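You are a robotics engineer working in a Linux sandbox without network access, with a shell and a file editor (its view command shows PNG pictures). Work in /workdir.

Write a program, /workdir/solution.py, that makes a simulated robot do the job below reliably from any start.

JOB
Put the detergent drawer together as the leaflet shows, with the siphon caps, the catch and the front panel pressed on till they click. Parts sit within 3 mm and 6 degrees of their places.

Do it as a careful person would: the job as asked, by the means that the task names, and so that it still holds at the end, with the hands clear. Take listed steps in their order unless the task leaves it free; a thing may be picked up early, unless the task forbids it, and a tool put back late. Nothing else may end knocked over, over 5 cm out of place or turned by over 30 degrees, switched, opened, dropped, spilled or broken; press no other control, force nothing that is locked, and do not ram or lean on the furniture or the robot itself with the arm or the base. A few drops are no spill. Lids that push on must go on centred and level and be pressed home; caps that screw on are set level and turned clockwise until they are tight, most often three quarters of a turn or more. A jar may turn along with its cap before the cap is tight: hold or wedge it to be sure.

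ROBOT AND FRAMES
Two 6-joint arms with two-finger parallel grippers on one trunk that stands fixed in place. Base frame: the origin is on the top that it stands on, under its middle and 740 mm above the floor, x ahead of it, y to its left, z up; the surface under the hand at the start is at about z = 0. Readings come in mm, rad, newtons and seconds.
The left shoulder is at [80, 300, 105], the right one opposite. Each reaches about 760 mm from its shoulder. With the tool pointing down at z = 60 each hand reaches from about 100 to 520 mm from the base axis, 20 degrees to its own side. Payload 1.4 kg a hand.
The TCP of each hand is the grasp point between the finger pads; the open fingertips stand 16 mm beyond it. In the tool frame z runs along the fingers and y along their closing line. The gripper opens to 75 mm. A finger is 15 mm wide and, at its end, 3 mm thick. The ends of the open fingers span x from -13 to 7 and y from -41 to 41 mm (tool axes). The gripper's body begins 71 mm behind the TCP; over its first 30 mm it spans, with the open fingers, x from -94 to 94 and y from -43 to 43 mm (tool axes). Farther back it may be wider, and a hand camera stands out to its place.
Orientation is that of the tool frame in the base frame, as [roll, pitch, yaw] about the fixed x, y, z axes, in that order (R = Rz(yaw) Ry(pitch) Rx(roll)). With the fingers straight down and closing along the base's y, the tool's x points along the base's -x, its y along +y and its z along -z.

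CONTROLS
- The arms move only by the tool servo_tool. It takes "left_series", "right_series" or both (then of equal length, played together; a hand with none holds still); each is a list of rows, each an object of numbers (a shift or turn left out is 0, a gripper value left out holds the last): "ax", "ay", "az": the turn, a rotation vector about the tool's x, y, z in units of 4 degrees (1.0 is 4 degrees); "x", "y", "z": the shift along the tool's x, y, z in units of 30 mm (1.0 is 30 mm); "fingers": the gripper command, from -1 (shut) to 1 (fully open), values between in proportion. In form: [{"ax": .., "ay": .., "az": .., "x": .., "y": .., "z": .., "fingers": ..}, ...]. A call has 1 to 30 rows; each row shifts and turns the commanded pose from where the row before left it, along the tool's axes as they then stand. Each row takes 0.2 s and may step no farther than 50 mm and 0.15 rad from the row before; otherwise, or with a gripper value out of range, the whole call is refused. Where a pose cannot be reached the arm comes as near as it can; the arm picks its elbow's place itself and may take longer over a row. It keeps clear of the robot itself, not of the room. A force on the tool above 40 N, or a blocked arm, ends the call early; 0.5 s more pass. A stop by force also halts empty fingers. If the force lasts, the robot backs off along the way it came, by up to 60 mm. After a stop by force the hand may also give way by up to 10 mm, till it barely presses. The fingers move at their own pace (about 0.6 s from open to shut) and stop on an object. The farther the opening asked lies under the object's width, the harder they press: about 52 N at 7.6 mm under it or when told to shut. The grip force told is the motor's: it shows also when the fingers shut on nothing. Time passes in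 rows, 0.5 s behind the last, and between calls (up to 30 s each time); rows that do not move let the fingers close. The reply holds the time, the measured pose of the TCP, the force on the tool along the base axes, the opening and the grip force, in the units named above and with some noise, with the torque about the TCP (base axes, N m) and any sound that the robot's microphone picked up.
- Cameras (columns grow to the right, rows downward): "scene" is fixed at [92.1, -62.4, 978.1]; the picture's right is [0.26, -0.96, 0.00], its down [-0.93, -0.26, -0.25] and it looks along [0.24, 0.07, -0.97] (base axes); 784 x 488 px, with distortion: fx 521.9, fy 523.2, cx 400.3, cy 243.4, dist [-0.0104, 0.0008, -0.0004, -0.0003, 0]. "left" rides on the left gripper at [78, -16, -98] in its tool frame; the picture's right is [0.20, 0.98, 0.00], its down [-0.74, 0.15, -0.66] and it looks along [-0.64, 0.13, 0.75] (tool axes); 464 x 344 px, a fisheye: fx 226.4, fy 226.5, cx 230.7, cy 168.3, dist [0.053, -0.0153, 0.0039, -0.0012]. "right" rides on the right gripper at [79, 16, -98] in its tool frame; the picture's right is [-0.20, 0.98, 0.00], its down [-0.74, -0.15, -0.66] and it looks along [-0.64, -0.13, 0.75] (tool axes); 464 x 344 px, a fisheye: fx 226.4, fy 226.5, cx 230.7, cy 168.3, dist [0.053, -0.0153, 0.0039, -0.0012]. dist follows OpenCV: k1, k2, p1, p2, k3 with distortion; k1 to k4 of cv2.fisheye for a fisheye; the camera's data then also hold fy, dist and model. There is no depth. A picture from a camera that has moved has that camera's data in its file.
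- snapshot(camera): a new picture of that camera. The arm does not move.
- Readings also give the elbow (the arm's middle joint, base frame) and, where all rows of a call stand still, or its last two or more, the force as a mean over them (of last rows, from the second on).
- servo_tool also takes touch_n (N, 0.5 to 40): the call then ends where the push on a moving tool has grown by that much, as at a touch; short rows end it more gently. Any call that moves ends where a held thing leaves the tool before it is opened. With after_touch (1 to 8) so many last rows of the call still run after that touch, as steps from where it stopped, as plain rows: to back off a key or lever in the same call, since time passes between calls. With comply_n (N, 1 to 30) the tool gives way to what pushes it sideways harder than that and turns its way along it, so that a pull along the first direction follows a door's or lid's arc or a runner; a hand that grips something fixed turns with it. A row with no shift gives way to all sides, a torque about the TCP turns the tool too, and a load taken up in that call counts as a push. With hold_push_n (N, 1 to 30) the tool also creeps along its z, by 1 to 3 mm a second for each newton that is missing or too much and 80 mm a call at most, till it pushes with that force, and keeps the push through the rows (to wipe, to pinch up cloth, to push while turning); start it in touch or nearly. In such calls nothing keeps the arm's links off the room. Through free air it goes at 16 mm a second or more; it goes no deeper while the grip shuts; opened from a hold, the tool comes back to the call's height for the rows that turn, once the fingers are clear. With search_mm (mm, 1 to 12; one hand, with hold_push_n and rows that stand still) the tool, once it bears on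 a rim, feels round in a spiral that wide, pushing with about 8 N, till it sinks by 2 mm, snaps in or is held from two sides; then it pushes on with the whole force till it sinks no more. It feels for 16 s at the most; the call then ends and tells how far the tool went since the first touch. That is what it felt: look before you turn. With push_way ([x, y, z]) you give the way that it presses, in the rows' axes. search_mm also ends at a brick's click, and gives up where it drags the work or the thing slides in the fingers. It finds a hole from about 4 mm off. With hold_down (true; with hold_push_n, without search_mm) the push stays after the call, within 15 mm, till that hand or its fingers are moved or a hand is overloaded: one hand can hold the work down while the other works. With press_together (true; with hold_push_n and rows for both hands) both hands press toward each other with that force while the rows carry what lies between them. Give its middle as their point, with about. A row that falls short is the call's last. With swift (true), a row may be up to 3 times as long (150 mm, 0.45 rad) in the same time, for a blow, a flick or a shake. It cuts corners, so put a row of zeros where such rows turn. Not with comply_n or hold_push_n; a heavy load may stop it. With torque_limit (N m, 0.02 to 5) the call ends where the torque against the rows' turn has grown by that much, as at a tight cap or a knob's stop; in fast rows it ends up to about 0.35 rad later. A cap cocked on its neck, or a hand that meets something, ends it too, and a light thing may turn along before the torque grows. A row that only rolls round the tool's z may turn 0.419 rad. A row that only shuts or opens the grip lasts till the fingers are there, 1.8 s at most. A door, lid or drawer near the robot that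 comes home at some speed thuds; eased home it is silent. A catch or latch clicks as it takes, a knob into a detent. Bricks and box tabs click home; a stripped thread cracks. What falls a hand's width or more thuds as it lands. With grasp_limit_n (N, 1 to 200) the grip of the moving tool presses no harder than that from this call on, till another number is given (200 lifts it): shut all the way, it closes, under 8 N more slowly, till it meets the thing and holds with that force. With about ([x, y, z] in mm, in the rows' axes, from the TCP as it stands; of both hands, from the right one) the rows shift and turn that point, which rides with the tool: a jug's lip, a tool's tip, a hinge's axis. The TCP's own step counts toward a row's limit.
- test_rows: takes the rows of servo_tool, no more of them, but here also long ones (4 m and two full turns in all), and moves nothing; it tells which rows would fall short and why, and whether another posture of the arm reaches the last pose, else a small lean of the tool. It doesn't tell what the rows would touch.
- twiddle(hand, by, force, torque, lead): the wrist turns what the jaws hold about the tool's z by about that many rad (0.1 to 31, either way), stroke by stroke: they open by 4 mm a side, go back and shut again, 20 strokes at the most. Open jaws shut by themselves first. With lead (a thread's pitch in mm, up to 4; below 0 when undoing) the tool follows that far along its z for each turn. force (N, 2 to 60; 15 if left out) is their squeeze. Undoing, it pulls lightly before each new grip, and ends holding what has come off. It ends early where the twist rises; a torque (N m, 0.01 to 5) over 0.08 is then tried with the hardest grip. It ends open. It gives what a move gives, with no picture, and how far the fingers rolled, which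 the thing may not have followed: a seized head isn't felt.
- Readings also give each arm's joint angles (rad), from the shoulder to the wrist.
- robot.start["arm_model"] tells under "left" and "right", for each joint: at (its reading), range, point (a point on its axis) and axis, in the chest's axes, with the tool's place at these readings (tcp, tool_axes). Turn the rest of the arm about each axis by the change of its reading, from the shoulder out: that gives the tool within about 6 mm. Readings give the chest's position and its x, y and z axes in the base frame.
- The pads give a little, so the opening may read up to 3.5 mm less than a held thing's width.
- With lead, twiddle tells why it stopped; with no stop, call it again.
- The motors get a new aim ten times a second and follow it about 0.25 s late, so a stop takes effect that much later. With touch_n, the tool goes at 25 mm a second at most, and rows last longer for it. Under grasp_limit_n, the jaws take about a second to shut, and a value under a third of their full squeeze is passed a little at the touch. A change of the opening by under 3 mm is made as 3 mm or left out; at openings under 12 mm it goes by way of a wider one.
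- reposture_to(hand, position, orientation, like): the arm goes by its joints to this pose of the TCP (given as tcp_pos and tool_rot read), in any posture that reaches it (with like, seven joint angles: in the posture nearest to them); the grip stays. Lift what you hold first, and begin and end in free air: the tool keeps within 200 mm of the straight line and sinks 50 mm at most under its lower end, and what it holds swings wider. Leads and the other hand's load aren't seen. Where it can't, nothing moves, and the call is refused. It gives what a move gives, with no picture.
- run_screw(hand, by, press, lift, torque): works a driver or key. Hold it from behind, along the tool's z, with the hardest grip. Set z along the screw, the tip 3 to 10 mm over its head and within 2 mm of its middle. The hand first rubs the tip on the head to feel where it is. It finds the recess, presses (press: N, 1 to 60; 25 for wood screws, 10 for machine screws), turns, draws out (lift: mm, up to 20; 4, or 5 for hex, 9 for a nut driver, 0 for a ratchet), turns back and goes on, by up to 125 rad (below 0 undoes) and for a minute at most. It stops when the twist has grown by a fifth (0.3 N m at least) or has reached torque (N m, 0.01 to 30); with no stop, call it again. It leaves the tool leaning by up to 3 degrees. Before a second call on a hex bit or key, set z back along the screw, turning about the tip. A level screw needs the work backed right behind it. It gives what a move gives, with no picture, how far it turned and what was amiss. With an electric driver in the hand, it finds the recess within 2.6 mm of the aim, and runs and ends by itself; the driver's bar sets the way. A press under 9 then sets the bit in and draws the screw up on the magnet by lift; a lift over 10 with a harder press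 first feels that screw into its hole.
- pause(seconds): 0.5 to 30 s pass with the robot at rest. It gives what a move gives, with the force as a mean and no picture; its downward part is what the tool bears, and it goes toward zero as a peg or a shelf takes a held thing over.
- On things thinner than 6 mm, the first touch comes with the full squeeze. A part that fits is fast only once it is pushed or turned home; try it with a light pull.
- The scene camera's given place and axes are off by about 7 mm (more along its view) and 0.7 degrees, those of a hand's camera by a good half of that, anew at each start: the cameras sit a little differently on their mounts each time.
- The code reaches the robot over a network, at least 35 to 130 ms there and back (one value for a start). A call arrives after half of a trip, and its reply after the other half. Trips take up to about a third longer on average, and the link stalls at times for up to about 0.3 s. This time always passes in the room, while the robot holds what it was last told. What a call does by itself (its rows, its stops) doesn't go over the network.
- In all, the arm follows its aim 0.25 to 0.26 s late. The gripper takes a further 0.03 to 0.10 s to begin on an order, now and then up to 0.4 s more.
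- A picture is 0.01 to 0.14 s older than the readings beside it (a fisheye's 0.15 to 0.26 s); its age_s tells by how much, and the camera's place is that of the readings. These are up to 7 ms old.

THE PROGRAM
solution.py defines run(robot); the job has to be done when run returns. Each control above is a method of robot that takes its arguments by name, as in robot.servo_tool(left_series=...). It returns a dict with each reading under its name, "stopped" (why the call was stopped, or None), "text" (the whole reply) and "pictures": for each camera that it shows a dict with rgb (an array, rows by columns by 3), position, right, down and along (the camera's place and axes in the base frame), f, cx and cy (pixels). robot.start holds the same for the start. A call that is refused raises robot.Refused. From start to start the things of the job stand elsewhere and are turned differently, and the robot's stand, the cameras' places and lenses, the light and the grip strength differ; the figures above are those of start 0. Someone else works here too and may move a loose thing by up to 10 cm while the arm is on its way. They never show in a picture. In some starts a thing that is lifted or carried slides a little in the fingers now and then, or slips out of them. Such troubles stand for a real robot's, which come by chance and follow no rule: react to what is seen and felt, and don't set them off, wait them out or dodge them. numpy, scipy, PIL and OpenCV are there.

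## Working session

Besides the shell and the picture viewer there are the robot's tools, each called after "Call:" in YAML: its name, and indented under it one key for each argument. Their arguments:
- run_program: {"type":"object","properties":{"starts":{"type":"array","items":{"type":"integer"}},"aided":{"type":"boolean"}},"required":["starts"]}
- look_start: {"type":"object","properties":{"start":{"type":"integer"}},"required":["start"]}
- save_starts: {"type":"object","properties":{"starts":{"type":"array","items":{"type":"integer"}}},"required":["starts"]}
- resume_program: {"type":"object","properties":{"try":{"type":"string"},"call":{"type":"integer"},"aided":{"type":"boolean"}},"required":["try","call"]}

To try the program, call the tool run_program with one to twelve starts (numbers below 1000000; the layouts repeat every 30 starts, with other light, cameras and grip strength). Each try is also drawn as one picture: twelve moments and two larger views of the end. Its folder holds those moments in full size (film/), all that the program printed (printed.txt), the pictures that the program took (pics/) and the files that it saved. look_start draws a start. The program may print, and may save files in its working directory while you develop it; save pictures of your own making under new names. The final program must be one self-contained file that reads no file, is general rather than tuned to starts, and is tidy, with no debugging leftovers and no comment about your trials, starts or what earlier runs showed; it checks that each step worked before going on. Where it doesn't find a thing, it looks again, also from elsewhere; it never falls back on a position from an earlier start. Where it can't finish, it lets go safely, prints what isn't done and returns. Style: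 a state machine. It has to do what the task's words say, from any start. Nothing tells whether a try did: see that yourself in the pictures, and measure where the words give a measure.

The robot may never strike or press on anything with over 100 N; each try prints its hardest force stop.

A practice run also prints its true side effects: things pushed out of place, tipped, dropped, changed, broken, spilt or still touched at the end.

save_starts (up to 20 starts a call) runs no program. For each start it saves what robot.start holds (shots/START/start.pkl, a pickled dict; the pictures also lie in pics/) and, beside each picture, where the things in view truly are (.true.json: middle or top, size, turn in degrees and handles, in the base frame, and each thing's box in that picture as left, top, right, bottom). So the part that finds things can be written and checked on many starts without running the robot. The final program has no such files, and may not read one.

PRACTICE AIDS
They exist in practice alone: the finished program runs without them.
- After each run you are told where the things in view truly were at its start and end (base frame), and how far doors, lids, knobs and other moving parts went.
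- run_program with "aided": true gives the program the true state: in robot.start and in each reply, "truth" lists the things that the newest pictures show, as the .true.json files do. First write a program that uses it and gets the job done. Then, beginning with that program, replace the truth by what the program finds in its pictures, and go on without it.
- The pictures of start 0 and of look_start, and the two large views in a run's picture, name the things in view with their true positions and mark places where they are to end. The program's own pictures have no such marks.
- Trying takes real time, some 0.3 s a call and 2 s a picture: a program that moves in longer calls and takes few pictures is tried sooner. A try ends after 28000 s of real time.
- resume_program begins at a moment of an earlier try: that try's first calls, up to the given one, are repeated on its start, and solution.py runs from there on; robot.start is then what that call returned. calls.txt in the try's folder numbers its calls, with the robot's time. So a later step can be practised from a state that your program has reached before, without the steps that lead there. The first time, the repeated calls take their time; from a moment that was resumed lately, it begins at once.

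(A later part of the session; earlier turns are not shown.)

```bash
cd /workdir; ls; wc -l src/*.py; cat src/a_geom.py src/b_arm.py
```

```text
__pycache__
dev
pics
runs
shots
solution.py
src
start0
view
   160 src/a_geom.py
   156 src/b_arm.py
    85 src/c_parts.py
   281 src/d_vision.py
   135 src/e_motion.py
   484 src/f_belief.py
   328 src/g_plan.py
   610 src/h_job.py
  2239 total
import functools
import itertools
import re

import cv2
import numpy as np
from scipy.spatial import ConvexHull, cKDTree
from scipy.spatial.transform import Rotation

# ---------------------------------------------------------------- geometry

EX, EY, EZ = np.eye(3)
DEG = np.pi / 180


def unit(v):
    v = np.asarray(v, float)
    return v / (np.linalg.norm(v, axis=-1, keepdims=True) + 1e-12)


def grid(*values):
    return list(itertools.product(*values))


def turn(vector):
    """Rotation matrix of a rotation vector."""
    return cv2.Rodrigues(np.asarray(vector, float))[0]


def turn_of(matrix):
    """Rotation vector of a rotation matrix."""
    return Rotation.from_matrix(matrix).as_rotvec()


def pose(R=None, p=(0, 0, 0)):
    T = np.eye(4)
    if R is not None:
        T[:3, :3] = R
    T[:3, 3] = p
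    return T


def inv(T):
    return pose(T[:3, :3].T, -T[:3, :3].T @ T[:3, 3])


def apply(T, points):
    return np.asarray(points) @ T[:3, :3].T + T[:3, 3]


def apply_each(poses, points):
    return points @ poses[..., :3, :3].swapaxes(-1, -2) + poses[..., None, :3, 3]


def nudge(v):
    """Pose of a six-vector: shift in mm, then turn in rad."""
    return pose(turn(v[3:]), v[:3])


def offset(T):
    """Six-vector of a pose."""
    return np.r_[T[:3, 3], turn_of(T[:3, :3])]


def shifted(T, shift):
    return pose(None, shift) @ T


def skew(v):
    return np.array([[0, -v[2], v[1]], [v[2], 0, -v[0]], [-v[1], v[0], 0]])


def adjoint(T):
    """Carries six-vectors from a pose's own axes to the frame that it is given in."""
    R = T[:3, :3]
    return np.block([[R, skew(T[:3, 3]) @ R], [np.zeros((3, 3)), R]])


def spread(mm, degrees):
    """Covariance of a six-vector."""
    return np.diag(np.r_[np.ones(3) * mm, np.ones(3) * degrees * DEG] ** 2)


def about(axis, degrees):
    return turn(np.asarray(axis) * degrees * DEG)


class Solid:
    """Convex hull of points, with its face planes and its edges, which may be rounded off by a radius."""

    def __init__(self, points, rounding=0.0):
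        points, self.rounding = np.asarray(points, float), rounding
        hull = ConvexHull(points)
        self.corners = points[hull.vertices]
        self.planes = np.unique(hull.equations.round(5), axis=0)
        self.edges = []
        for i, neighbours in enumerate(hull.neighbors):
            for k, j in enumerate(neighbours):
                first, second = hull.equations[i, :3], hull.equations[j, :3]
                if i < j and first @ second < 0.9999:
                    a, b = points[np.delete(hull.simplices[i], k)]
                    self.edges.append((a, b, first, second))

    def distance(self, points):
        """Signed distance to the surface; a little too small off the corners."""
        return (points @ self.planes[:, :3].T + self.planes[:, 3]).max(-1)

    def hides(self, eye, points, margin=0.0):
        """Whether the solid, grown by the margin, lies between the eye and each point."""
        height = (self.planes[:, :3] @ eye + self.planes[:, 3] - margin)[:, None]
        rate = self.planes[:, :3] @ (points - eye).T + 1e-9
        t = -height / rate
        enter = np.where(rate < 0, t, 0).max(0)
        leave = np.where(rate >= 0, t, 1).min(0)
        return np.maximum(enter, 0) < np.minimum(leave, 1)


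def box(x0, x1, y0, y1, z0, z1, rounding=0.0):
    return Solid(grid((x0, x1), (y0, y1), (z0, z1)), rounding)


def drum(z0, r0, z1, r1, x=0.0):
    angles = np.arange(24) * np.pi / 12
    return Solid([(x + r * np.cos(a), r * np.sin(a), z) for z, r in ((z0, r0), (z1, r1)) for a in angles])


class Shape:
    """Union of solids, with sample points along its creases and rounded sides."""

    def __init__(self, solids, step=2.5):
        self.solids = solids
        self.corners = np.vstack([s.corners for s in solids])
        self.hull = Solid(self.corners)
        self.low, self.high = self.corners.min(0), self.corners.max(0)
        self.middle = (self.low + self.high) / 2
        self.radius = np.linalg.norm(self.high - self.low) / 2
        self.levers = np.sqrt(self.radius ** 2 - (self.high - self.middle) ** 2)
        rows, rounding = [], []
        for solid in solids:
            for a, b, first, second in solid.edges:
                count = max(1, round(np.linalg.norm(b - a) / step))
                rows += [(a + (b - a) * (i + 0.5) / count, (b - a) / count, first, second) for i in range(count)]
                rounding += [solid.rounding] * count
        point, along, first, second = np.array(rows).transpose(1, 0, 2)
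        sharp = (first * second).sum(1) < 0.8
        apart, outward = unit(first - second), unit(first + second)
        bare = np.all([self.distance(point + 0.1 * v) > 0.002 for v in (outward, apart, -apart)], axis=0)
        self.point, self.along, self.first, self.second, self.sharp, self.rounding = (
            a[bare] for a in (point, along, first, second, sharp, np.array(rounding)))

    def distance(self, points):
        return np.min([s.distance(points) for s in self.solids], axis=0)

    def hides(self, eye, points, margin=0.0):
        hidden = self.hull.hides(eye, points, margin)
        if hidden.any():
            hidden[hidden] = np.any([s.hides(eye, points[hidden], margin) for s in self.solids], axis=0)
        return hidden


# ---------------------------------------------------------------- the arms

HANDS = ("left", "right")
SIDE = {"left": 1, "right": -1}
LOWEST = np.array([-2.58, -1.536, 0.42, -1.536, 0.035, -2.059])
HIGHEST = np.array([3.02, 2.059, 3.054, 1.536, 3.107, 2.059])
SHOULDER, UPPER_ARM, WRIST = 20.0, 264.0, 74.0
FOREARM = np.array([-60.0, 0, 245])
TOOL = np.array([44.5, 0, 165.7])
PAD = np.array([-2.0, 0, 8])
BALL = 42.0
OPEN = 75
PARKED = np.array([0, -0.35, 1.25, 1.25, 1.57, 0])


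def foot(hand):
    return np.array([60.0, 300 * SIDE[hand], 105])


def rolls(axis, angles):
    """Rotation matrices about one coordinate axis."""
    i, j = (axis + 1) % 3, (axis + 2) % 3
    R = np.zeros(np.shape(angles) + (3, 3))
    R[..., axis, axis] = 1
    R[..., i, i] = R[..., j, j] = np.cos(angles)
    R[..., j, i] = np.sin(angles)
    R[..., i, j] = -R[..., j, i]
    return R


def chain(hand, q):
    """Tool poses for joint angles, with the places of shoulder, elbow, forearm's end and wrist."""
    s = SIDE[hand]
    R = rolls(2, -s * q[..., 0])
    places = [foot(hand) + R[..., 0] * SHOULDER]
    for j, link in ((1, UPPER_ARM * EZ), (2, FOREARM), (3, WRIST * EZ)):
        R = R @ rolls(1, q[..., j])
        places.append(places[-1] + R @ link)
    T = np.zeros(q.shape[:-1] + (4, 4))
    T[..., :3, :3] = R @ rolls(0, -s * (q[..., 4] - np.pi / 2)) @ rolls(2, -s * q[..., 5])
    T[..., :3, 3] = places[-1] + T[..., :3, :3] @ TOOL
    T[..., 3, 3] = 1
    return T, places


def forward(hand, q):
    return chain(hand, q)[0]


def inverse(hand, T):
    """Joint angles for tool poses; out of range where a pose is too far."""
    s = SIDE[hand]
    wrist = T[..., :3, 3] - T[..., :3, :3] @ TOOL - foot(hand)
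    bearing = np.arctan2(wrist[..., 1], wrist[..., 0])
    M = rolls(2, -bearing) @ T[..., :3, :3]
    pitch = np.arctan2(M[..., 0, 2], M[..., 2, 2]) % (2 * np.pi)
    out = np.hypot(wrist[..., 0], wrist[..., 1]) - SHOULDER - WRIST * np.sin(pitch)
    up = wrist[..., 2] - WRIST * np.cos(pitch)
    lower = np.linalg.norm(FOREARM)
    cosine = (out ** 2 + up ** 2 - UPPER_ARM ** 2 - lower ** 2) / (2 * UPPER_ARM * lower)
    bend = np.arccos(np.clip(cosine, -1, 1))
    shoulder = np.arctan2(out, up) - np.arctan2(lower * np.sin(bend), UPPER_ARM + lower * np.cos(bend))
    elbow = np.where(cosine < 1, bend + np.arctan2(-FOREARM[0], FOREARM[2]), -1)
    return np.stack([-s * bearing, shoulder, elbow, pitch - shoulder - elbow,
                     np.pi / 2 + s * np.arcsin(np.clip(M[..., 1, 2], -1, 1)),
                     -s * np.arctan2(M[..., 1, 0], M[..., 1, 1])], -1)


def leeway(q):
    """How far the joints are from their stops."""
    return np.minimum(q - LOWEST, HIGHEST - q).min(-1)


def jacobian(hand, q):
    """Motion of the tool, in its own axes, for each joint."""
    back = inv(forward(hand, q))
    return np.array([offset(back @ T) for T in forward(hand, q + 1e-5 * np.eye(6))]).T / 1e-5


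def drawn_mount(hand):
    """The hand camera in the tool frame, as built."""
    s = SIDE[hand]
    left, _, right = np.linalg.svd([[0.203 * s, -0.7386, -0.643], [0.9792, 0.153 * s, 0.1334 * s], [0, -0.6566, 0.7542]])
    return pose(left @ right, [78.6, -16.3 * s, -98.1])


# Corners of one finger: x, distance from its gripping face, z.
FINGER_END = np.array([(6.5, 0, 16), (-5.4, 0, 16), (6.5, 2.4, 16), (-5.4, 2.4, 16), (-19, 0, 0), (-19, 2.4, 0),
                       (6.5, 0, -11.4), (6.5, 7.2, -11.4), (-26.9, 0, -11.4), (-26.9, 3.9, -11.4)])
FINGER_MIDDLE = np.vstack([FINGER_END[-4:], [(-48, 0, -42), (-48, 8, -42), (6.5, 19, -40), (6.5, 0, -40)]])
FINGER_ROOT = np.array([(-48, 0, -42), (-48, 8, -42), (6.5, 19, -40), (6.5, 0, -40), (-94, 0, -54), (-94, 8, -54),
                        (6.5, 0, -71), (6.5, 23, -71), (-94, 0, -71), (-94, 16, -71)])


def finger_solids(corners, width):
    return [Solid((corners + EY * width / 2) * [1, side, 1]) for side in (-1, 1)]


@functools.lru_cache(None)
def gripper(width):
    body = [box(-88, 7, -45, 45, -96, -69), drum(-166, 30, -96, 30, -TOOL[0])]
    return Shape([s for part in (FINGER_END, FINGER_MIDDLE, FINGER_ROOT) for s in finger_solids(part, width)] + body, 50)


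@functools.lru_cache(None)
def finger_ends(width):
    return Shape(finger_solids(FINGER_END, width) + finger_solids(FINGER_MIDDLE, width), 2)


def along_edges(solids, step):
    return np.vstack([np.linspace(a, b, int(np.linalg.norm(b - a) / step) + 2) for s in solids for a, b, _, _ in s.edges])


def thinned(points, step):
    return points[np.unique((points / step).round(), axis=0, return_index=True)[1]]


@functools.lru_cache(None)
def tip_points(width):
    """Points on the fingers' ends, which may come close to things."""
    points = thinned(along_edges(finger_solids(FINGER_END, width) + finger_solids(FINGER_MIDDLE, width), 3), 2.5)
    return points[(points[:, 2] > -24) & (np.abs(points[:, 2] + 11.4) > 1)]


@functools.lru_cache(None)
def body_points(hand, width):
    """Points on the rest of the gripper and on its camera."""
    fingers = thinned(along_edges(finger_solids(FINGER_MIDDLE, width) + finger_solids(FINGER_ROOT, width), 12), 10)
    plate = grid((-88, -64, -40, -16, 7), (-45, -22, 0, 22, 45), (-96, -71))
    camera = drawn_mount(hand)[:3, 3] + grid((-14, 2, 18), (-16, 0, 16), (-20, 14))
    stalk = np.linspace((0, 0, -105), drawn_mount(hand)[:3, 3] - 7 * EZ, 6)
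    return np.vstack([fingers[fingers[:, 2] < -28], plate, camera, stalk])


def arm_balls(hand, q):
    """Middles of balls, BALL in radius, that cover the arm from its shoulder to the gripper's body."""
    T, (shoulder, elbow, forearm, wrist) = chain(hand, q)
    links = [(shoulder, elbow, 5), (elbow, forearm, 5), (forearm, wrist, 2), (wrist, wrist + 55 * T[..., :3, 2], 2)]
    motor = wrist + 60 * np.cross(rolls(2, -SIDE[hand] * q[..., 0])[..., 1], unit(forearm - wrist))
    return np.stack([a + (b - a) * (i + 1) / n for a, b, n in links for i in range(n)] + [motor], -2)


def from_line(points, a, b):
    """For each set of points, its least distance from the line between two others."""
    a, along = a[..., None, :], (b - a)[..., None, :]
    share = np.clip(((points - a) * along).sum(-1) / (along * along).sum(-1), 0, 1)
    return np.linalg.norm(points - a - share[..., None] * along, axis=-1).min(-1)


def own_gap(hand, q):
    """Above zero where the hand keeps the distance that the robot demands from its own upper arm and its post."""
    T, (shoulder, elbow, _, _) = chain(hand, q)
    body = apply_each(T, body_points(hand, OPEN))
    return np.minimum(from_line(body, foot(hand) * [1, 1, 0], foot(hand)) - 64, from_line(body, shoulder, elbow) - 49)
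```

```bash
cd /workdir; cat src/c_parts.py
```

```text
# ---------------------------------------------------------------- the parts

# Hue in degrees and strength of each colour; white things have none.
PINK, YELLOW, GREEN, BLUE, ORANGE, BROWN = (-16, 0.27), (48.5, 0.68), (137, 0.33), (-146, 0.6), (26.5, 0.82), (33.5, 0.38)
RIM = 46.0
FLOOR = 4.0
RIB_PITCH = 6.0
UPRIGHT = np.eye(3)
HALF_TURN = (0, 180)
ANY_TURN = tuple(range(0, 360, 15))


def drawer_shape():
    walls = [(-72, 72, -120, -116.6), (-65, 65, -116.6, -100.5), (-65, -62.5, -100.5, 120), (62.5, 65, -100.5, 120),
             (-62.5, 62.5, 117.5, 120), (3.5, 10.5, -100.5, 117.5), (10.5, 62.5, -22.5, -4.3), (10.5, 62.5, 57.7, 65.9),
             (-62.5, 3.5, -52.5, -49.4), (-62.5, -55.5, -100.5, -52.5), (-3.5, 3.5, -100.5, -52.5)]
    socket = [(23.1, 25.6, 73.8, 110.5), (47.3, 49.9, 73.8, 110.5), (25.6, 47.3, 73.8, 76.4), (25.6, 47.3, 108, 110.5)]
    guides = [(x, x + 5, y, y + 2.55) for x in (-62.5, -1.5) for y in (-0.3, 7.9, 59.9, 68.2)]
    return Shape([box(*w, 0, RIM) for w in walls + socket + guides] + [box(-62.5, 62.5, -100.5, 117.5, 0, FLOOR)])


def panel_shape():
    hooks = [box(s * x0, s * x1, y0, 9.4, 0, 45.6) for s in (-1, 1) for x0, x1, y0 in ((72.8, 77.7, 0), (66.4, 72.8, 5.2))]
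    return Shape([box(-85, 85, -19.6, 0, 0, 72, 2.5), box(-59.6, 59.6, 0, 4.8, 46.3, 51.4)] + hooks)


def cup_shape(half, stem):
    x, y = 22.25, half - 2.75
    walls = [(-25, -x, -half, half), (x, 25, -half, half), (-x, x, -half, -y), (-x, x, y, half)]
    solids = [box(*w, 0, 55.8) for w in walls] + [box(-x, x, -y, y, 0, 2.5)]
    return Shape(solids + ([drum(2.5, 4.05, 44.4, 4.05), drum(44.4, 4.05, 46, 2.6)] if stem else []))


def leaflet_shape():
    return Shape([Solid([(x, y, z) for x in (-210, 210) for y, z in ((0, 0), (141, 265), (142, 264), (1, 0))])], 8)


class Kind:
    """A sort of thing. Its frame has its origin under its middle as it stands upright.

    rests: how it may be laid out on the table; falls: how else it may come to lie;
    turns: turns about its z that leave it the same;
    pinches: places to grip it, as closing axis, width, points for the pads' middles, and a handicap;
    enough: how much of it a picture has to show.
    """

    def __init__(self, shape, colour, rests=(UPRIGHT,), falls=(), turns=(0,), pinches=(), enough=0.8):
        self.shape, self.colour, self.pinches, self.enough = shape, colour, pinches, enough
        self.lumps = [thinned(along_edges([s], 30), 4) for s in (shape.solids if colour == BLUE else [shape.hull])]
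        self.turns = [pose(about(EZ, a)) for a in turns]
        self.rests = [pose(R, np.r_[-(R @ shape.middle)[:2], -(shape.corners @ R[2]).min()]) for R in rests + falls]
        self.usual = len(rests)
        self.surface = thinned(along_edges([shape.hull], 12), 8)


def cup_kind(half, colour, stem):
    heights = [59, 57, 55, 48, 36]
    pinches = [(0, 50, grid([0], [0, 12 - half, half - 12], heights), 0)]
    pinches += [(1, 2 * half, grid([0, -13, 13], [0], heights), 0) if half <= 30 else (2, 55.8, grid([-21, 21], [-34, 34], [27.9]), 0)]
    pinches += [(0, 3, grid([-23.6, 23.6], [0], [56, 50]), 1.5), (1, 3, grid([0], [1.4 - half, half - 1.4], [56, 50]), 1)] * stem
    return Kind(cup_shape(half, stem), colour, (UPRIGHT,), (about(EX, 90), about(EY, 90), about(EX, 180)), HALF_TURN, pinches)


DRAWER = Kind(drawer_shape(), None)
LEAFLET = Kind(leaflet_shape(), None, enough=0.3)
STAND = Kind(Shape([box(-40, 40, 2.5, 25, 0, 21), box(-40, 40, -25, -2.5, 0, 21), box(-40, 40, -2.5, 2.5, 0, 6)]), BROWN, turns=HALF_TURN, enough=0.55)
PANEL = Kind(panel_shape(), None, (UPRIGHT, about(EX, 90)), (), (0,),
             [(1, 19.6, grid([0, -20, 20, -40, 40], [-9.8], [65, 67]), 0),
              (0, 11.3, grid([-72, 72], [9.5, 10.5, 11.5, 12.5, 13.5], [28, 38]), 0)])
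CATCH = Kind(Shape([box(-10, 10, -15, 15, 0, 27.7, 1.6)], 1.5), ORANGE, (UPRIGHT, about(EY, 90)),
             (about(EX, 90), about(EX, 180)), HALF_TURN,
             [(0, 20, grid([0], [0, -5, 5], [31, 29, 27, 22, 14, 5]), 0),
              (1, 30, grid([0, -4, 4, -8, 8], [0], [31, 29, 27, 24, 20, 14, 5, 0]), 0)])
GATE = Kind(Shape([box(-32, 32, -1.8, 1.8, 0, 49.6, 1), box(-17.7, 17.7, -5.6, 5.6, 47.5, 61.8, 1.5)], 2), BLUE,
            (about(EX, 85.3),), (), HALF_TURN, [(1, 12, grid([0], [0], [58, 60, 62]), 0), (0, 36, grid([0], [0, -4, -8, 4, 8], [58, 61]), 0)])
BASKET = cup_kind(23, GREEN, False)
BLEACH = cup_kind(30, YELLOW, True)
SOFTENER = cup_kind(38, PINK, True)
CAP = Kind(Shape([drum(0, 11.3, 13.5, 8.9), drum(13.5, 8.9, 48.8, 8.9), drum(48.8, 14.95, 52, 14.95), drum(52, 7.7, 67, 7.7)], 2),
           BLUE, (UPRIGHT, about(EX, 85.8)), (), ANY_TURN, [(0, 16, grid([0], [0, -3, 3], [62, 64, 66]), 0), (0, 18, grid([0], [0, -3, 3], [26, 36]), 0)])

# Where the gate stands in its stand.
SLOT = pose(None, (0, 0, 6))
```

```bash
cd /workdir; cat src/d_vision.py
```

```text
# ---------------------------------------------------------------- pictures

DARK = "dark"
BLOOM = 0.26  # pixels by which a lit face seems to overhang its edge


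def blur(image, sigma):
    return cv2.GaussianBlur(image, (0, 0), sigma)


def sample(image, uv, how=cv2.INTER_LINEAR):
    """Values of an image at pixel places; zero outside."""
    shape = uv.shape[:-1] + image.shape[2:]
    if uv.size == 0:
        return np.zeros(shape)
    return cv2.remap(image, uv.astype(np.float32).reshape(len(uv), -1, 2), None, how).reshape(shape)


class View:
    """A picture with its lens, split into brightness and colour."""

    def __init__(self, picture):
        self.rgb = picture["rgb"]
        self.focal = np.array([picture["f"], picture["fy"]])
        self.centre = np.array([picture["cx"], picture["cy"]])
        self.dist = picture["dist"]
        self.fisheye = picture["model"] == "fisheye"
        left, _, right = np.linalg.svd(np.array([picture["right"], picture["down"], picture["along"]]).T)
        self.told = pose(left @ right, picture["position"])
        image = blur(self.rgb.astype(np.float32), 0.6)
        self.light = image.mean(-1)
        shares = image / np.maximum(self.light, 1)[..., None]
        plain = (self.light > 60) & (self.light < 220) & (np.ptp(shares, axis=-1) < 0.4)
        self.level = np.median(self.light[plain])
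        red, green, blue = (image / np.median(shares[plain], axis=0)).transpose(2, 0, 1)
        self.chroma = blur(np.dstack([red - (green + blue) / 2, (green - blue) * 0.866]), 0.5)
        self.strength = np.linalg.norm(self.chroma, axis=-1) / (self.light + 12)
        self.hue = np.arctan2(self.chroma[..., 1], self.chroma[..., 0]) / DEG
        self.usable = np.zeros(self.light.shape, np.uint8)
        self.usable[3:-3, 3:-3] = 1
        if self.fisheye:
            rows, columns = np.indices(self.light.shape)
            self.usable[np.hypot(columns - self.centre[0], rows - self.centre[1]) > 261] = 0
        self.slopes = {}

    def lens(self, slant):
        """Distance from the picture's middle, in focal lengths, of rays at these angles."""
        d = self.dist
        if self.fisheye:
            t = np.minimum(slant * slant, 2.2)
            return slant * (1 + t * (d[0] + t * (d[1] + t * (d[2] + t * d[3]))))
        radius = np.tan(np.minimum(slant, 1.2))
        t = np.minimum(radius * radius, 2)
        return radius * (1 + t * (d[0] + t * d[1]))

    def project(self, points):
        across = np.hypot(points[..., 0], points[..., 1]) + 1e-9
        scale = self.lens(np.arctan2(across, points[..., 2])) / across
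        return points[..., :2] * scale[..., None] * self.focal + self.centre

    def rays(self, uv):
        flat = (uv - self.centre) / self.focal
        radius = np.linalg.norm(flat, axis=-1, keepdims=True) + 1e-9
        slants = np.linspace(0, 1.2, 400)
        slant = np.interp(radius, self.lens(slants), slants)
        return np.concatenate([flat / radius * np.sin(slant), np.cos(slant)], axis=-1)

    def shows(self, uv):
        return sample(self.usable, uv[:, None], cv2.INTER_NEAREST)[:, 0] > 0

    def share(self, colour):
        """For each pixel, from 0 to 1, how surely it has this colour."""
        if colour is None:
            cream = blur((self.chroma.sum(-1) * 0.7 / (self.light + 12)).astype(np.float32), 1) / 0.08
            white = cream + np.log((self.light + 10) / self.level)
            plain = cv2.erode((self.strength < 0.24).astype(np.uint8), np.ones((3, 3), np.uint8))
            white -= np.percentile(white[self.usable > 0], 35)
            return (np.clip(white * 4 - 0.6, 0, 1) * plain).astype(np.float32)
        hue, strength = colour
        off = np.abs((self.hue - hue + 180) % 360 - 180)
        width = 11 if 15 < hue < 60 else 24
        return (np.clip(self.strength / strength * 3.5 - 1.2, 0, 1) * np.clip((width - off) / 4, 0, 1)).astype(np.float32)

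    def signals(self, colour):
        """Two images to find edges in: brightness, and what sets this colour off from the rest."""
        if colour in (None, DARK):
            return np.dstack([self.light, -self.light])
        way = np.array([np.cos(colour[0] * DEG), np.sin(colour[0] * DEG)], np.float32)
        return np.dstack([self.light, self.chroma @ way / colour[1] * 0.6]).astype(np.float32)

    def slope(self, colour, sigma):
        """Gradients of both signals after blurring, against the brightness around."""
        if (colour, sigma) not in self.slopes:
            image = blur(self.signals(colour), sigma)
            gradient = np.stack([cv2.Sobel(image, -1, 1, 0), cv2.Sobel(image, -1, 0, 1)], -1) * sigma / 8
            self.slopes[colour, sigma] = (gradient / (image[..., :1, None] + 20)).reshape(*self.light.shape, 4)
        return self.slopes[colour, sigma]


class Outline:
    """The edges of a shape that a camera sees, each with the side that should be the brighter one.

    Light comes from the way that is up; where that is zero, in the shade, either side may be the brighter one.
    """

    def __init__(self, view, shape, colour, T, up, screens=()):
        self.view, self.colour = view, colour
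        eye = inv(T)[:3, 3]
        ray = unit(eye - shape.point)
        facing_first, facing_second = (shape.first * ray).sum(1) > 0, (shape.second * ray).sum(1) > 0
        crease = facing_first & facing_second
        i = np.flatnonzero((facing_first != facing_second) | (crease & shape.sharp))
        i = i[~shape.hides(eye, shape.point[i] + 0.3 * unit(shape.first[i] + shape.second[i]) + 0.3 * ray[i])]
        self.whole = len(i)
        i = i[view.shows(view.project(apply(T, shape.point[i])))]
        for screen, place, margin in screens:
            local = inv(place)
            i = i[~screen.hides(local[:3, 3], apply(local @ T, shape.point[i]), margin)]
        point, first, second, crease = shape.point[i], shape.first[i], shape.second[i], crease[i]
        grazing = unit(np.cross(shape.along[i], ray[i]))
        outward = np.where(crease[:, None], unit(first + second), grazing * np.sign((grazing * (first + second)).sum(1))[:, None])
        point = point + shape.rounding[i, None] * (outward - first - second)
        soft = crease & (shape.rounding[i] > 1)
        uv = view.project(apply(T, point))
        along = view.project(apply(T, point + shape.along[i])) - uv
        lit_first = np.where(crease, first @ up > second @ up, facing_first[i])[:, None]
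        lit, other = np.where(lit_first, first, second), np.where(lit_first, second, first)
        inward = unit(lit * (lit * other).sum(1)[:, None] - other)
        normal = unit(along)[:, ::-1] * [-1, 1]
        normal *= np.sign(((view.project(apply(T, point + 0.5 * inward)) - uv) * normal).sum(1))[:, None]
        beside = apply(inv(T), view.rays(uv - 1.5 * normal) * 3000)
        rim = ~crease & ~shape.hides(eye, beside)
        top = (lit @ up > 0.7) & ~(crease & (other @ up > 0.7))
        length = np.linalg.norm(along, axis=1)
        keep = length > 0.25 * np.linalg.norm(shape.along[i], axis=1) * view.focal[0] / np.linalg.norm(eye - point, axis=1)
        keep &= rim | (colour != DARK)
        self.channel = (rim & (colour is not None)).astype(int)[keep]
        self.signed = (top | (rim & (colour is not None)))[keep]
        self.point, self.uv, self.normal, self.rim = point[keep], uv[keep], normal[keep], rim[keep]
        self.weight = np.minimum(length[keep] / 3, 1) * np.where(self.signed, 1, 0.4) * np.where(soft[keep], 0.25, 1)
        self.telling = self.signed | (not up.any())
        self.length = length[keep][self.telling].sum()

    def steps(self, reach):
        """Places and clearness of the steps in the picture across each edge."""
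        across = np.arange(-reach - 1, reach + 1.01, 0.5)
        along = self.normal[:, ::-1] * [-1, 1]
        places = (self.uv[:, None, None] + across[:, None, None] * self.normal[:, None, None]
                  + np.array([-1.2, 0, 1.2])[:, None] * along[:, None, None])
        profile = sample(self.view.signals(self.colour), places).mean(2)
        profile = profile[np.arange(len(profile)), :, self.channel] * 120 / self.view.level
        rise = profile[:, 2:] - profile[:, :-2]
        rise = np.where(self.signed[:, None], rise, np.abs(rise))
        before, here, after = rise[:, :-2], rise[:, 1:-1], rise[:, 2:]
        peak = (here >= before) & (here > after) & (here > 2)
        place = across[2:-2] + 0.25 * (before - after) / np.minimum(before - 2 * here + after, -1e-6)
        return np.where(peak, place, 99) + BLOOM * (self.signed & (self.channel == 0))[:, None], np.minimum(here / 10, 1) * peak

    def slopes(self, T):
        """Pixel places of the edges, and how they move across themselves as the shape is nudged."""
        points = apply(T, self.point)
        uv = self.view.project(points)
        shift = np.stack([((self.view.project(points + 0.1 * T[:3, k]) - uv) * self.normal).sum(1) * 10
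                          for k in range(3)], 1)
        return uv, np.c_[shift, np.cross(self.point, shift)]


def search(outline, T, cov, pixels):
    """Random search for the pose whose edges lie best on the picture's, within the covariance."""
    rng = np.random.default_rng(0)
    i = np.flatnonzero(outline.telling)
    i = i[::max(1, len(i) // 150)]
    point = outline.point[i]
    way = np.zeros((len(i), 2, 2))
    way[np.arange(len(i)), outline.channel[i]] = outline.normal[i]
    root = np.linalg.cholesky(cov + 1e-12 * np.eye(6))
    tries = rng.normal(size=(int(np.clip(pixels ** 2 * 12, 200, 3000)), 6)) * 1.2
    tries[0], scale = 0, 1.0
    while True:
        sigma = 3.0 if scale * pixels > 6 else 2.0 if scale * pixels > 2.5 else 1.2
        moves = tries @ root.T
        moved = point @ Rotation.from_rotvec(moves[:, 3:]).as_matrix().transpose(0, 2, 1) + moves[:, None, :3]
        slope = sample(outline.view.slope(outline.colour, sigma), outline.view.project(apply(T, moved)))
        steps = np.tanh((slope * way.reshape(-1, 4)).sum(-1) / 0.06)
        score = np.where(outline.signed[i], steps, np.abs(steps)).mean(1) - 0.002 * (tries ** 2).sum(1)
        best = tries[np.argsort(-score)[:24]]
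        scale *= 0.6
        if scale * pixels < 0.6:
            return T @ nudge(root @ best[0])
        jolts = rng.normal(size=(240, 6)) * scale * rng.uniform(0.2, 1, (240, 1))
        tries = np.vstack([best, best[rng.integers(len(best), size=240)] + jolts])


class Sighting:
    """A shape's pose in a camera's frame, fitted to the picture from a guess with a covariance."""

    def __init__(self, view, shape, colour, guess, cov, up, screens=()):
        self.pose, self.score, self.length, self.seen = guess, 0.0, 0.0, 0.0
        outline = Outline(view, shape, colour, guess, up, screens)
        if outline.length < 15:
            return
        slopes = outline.slopes(guess)[1]
        pixels = np.sqrt(((slopes @ cov) * slopes).sum(1).mean())
        T = search(outline, guess, cov, pixels) if pixels > 1.2 else guess
        prior = np.linalg.inv(cov + spread(0.01, 0.01))
        for reach in (3.5, 2.5, 2.0):
            outline = Outline(view, shape, colour, T, up, screens)
            if outline.length < 15:
                return
            places, clear = outline.steps(reach)
            rows = np.arange(len(places))
            for sigma in reach * np.array([0.6, 0.4, 0.3, 0.3]):
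                uv, slopes = outline.slopes(T)
                gaps = places - ((uv - outline.uv) * outline.normal).sum(1)[:, None]
                likeness = clear * np.exp(-0.5 * (gaps / sigma) ** 2)
                pick = likeness.argmax(1)
                gap, match = gaps[rows, pick], likeness[rows, pick]
                weighted = slopes.T * match * outline.weight / sigma ** 2
                self.information = weighted @ slopes
                move = np.linalg.solve(self.information + prior, weighted @ gap - prior @ offset(inv(guess) @ T))
                self.pull = weighted @ gap - self.information @ move
                T = T @ nudge(move)
        self.pose, self.outline, self.gap, self.match, self.slopes = T, outline, gap, match, slopes
        self.length, self.seen = outline.length, len(outline.point) / outline.whole
        self.score = np.average(match[outline.telling], weights=outline.weight[outline.telling])


def silhouette(view, kind, T):
    """The pixels that a thing covers, as a mask and the place of the mask's corner."""
    outlines = [view.project(apply(T, points)) for points in kind.lumps]
    corner = np.floor(np.vstack(outlines).min(0)).astype(int) - 8
    size = np.ceil(np.vstack(outlines).max(0)).astype(int) + 8 - corner
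    mask = np.zeros(size[::-1], np.uint8)
    for outline in outlines:
        cv2.fillConvexPoly(mask, cv2.convexHull(((outline - corner) * 16).astype(np.int32)), 1, shift=4)
    return mask, corner


def window(image, corner, shape):
    """Part of an image; zero outside."""
    shift = np.float32([[1, 0, -corner[0]], [0, 1, -corner[1]]])
    return cv2.warpAffine(image, shift, (int(shape[1]), int(shape[0])), flags=cv2.INTER_NEAREST)


def contrast(view, kind, T, share, free, reach):
    """How much better a thing's silhouette has its colour than the ring round it, at the best shift in pixels."""
    mask, corner = silhouette(view, kind, T)
    ring = cv2.dilate(mask, np.ones((9, 9), np.uint8)) - cv2.dilate(mask, np.ones((3, 3), np.uint8))
    shape = np.add(mask.shape, 2 * reach)
    share, free = window(share, corner - reach, shape), window(free, corner - reach, shape)
    means = []
    for part in (mask.astype(np.float32), ring.astype(np.float32)):
        count = cv2.matchTemplate(free, part, cv2.TM_CCORR)
        means.append((cv2.matchTemplate(share * free, part, cv2.TM_CCORR) / (count + 5), count / (part.sum() + 1)))
    (inside, shown), (outside, _) = means
    score = (inside - outside) * np.minimum(shown / kind.enough, 1)
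    best = np.unravel_index(score.argmax(), score.shape)
    return score[best], np.array(best[::-1]) - reach


def ribbing(view, T):
    """How clearly the catch's ribs show if it has this pose, as lines on its top or as teeth on its outline.

    Above 1 is clear; zero if they can't be told from there.
    """
    ray = unit(inv(T)[:3, 3] - [0, 0, 27])
    if abs(ray[0]) > 0.85:
        lines, channel, clear = grid([9 * np.sign(ray[0])], np.linspace(25.5, 30, 10)), 1, 0.015
    elif ray[2] > 0.4:
        lines, channel, clear = grid(np.linspace(-7, 7, 20), [27.6]), 0, 0.01
    else:
        return 0
    y = np.linspace(-12, 12, 49)
    values = sample(view.signals(ORANGE), view.project(apply(T, [[(x, along, z) for along in y] for x, z in lines])))
    taper = np.cos(y / 13 * np.pi / 2)
    trends = np.linalg.qr(taper[:, None] * np.vander(y, 4))[0]
    beat = taper * np.exp(2j * np.pi * y / RIB_PITCH)
    beat = taper * (beat - trends @ (trends.T @ beat)) * 2 / (taper @ taper)
    return abs(values[..., channel].mean(0) @ beat) / (values[..., 0].mean() + 1) / clear
```

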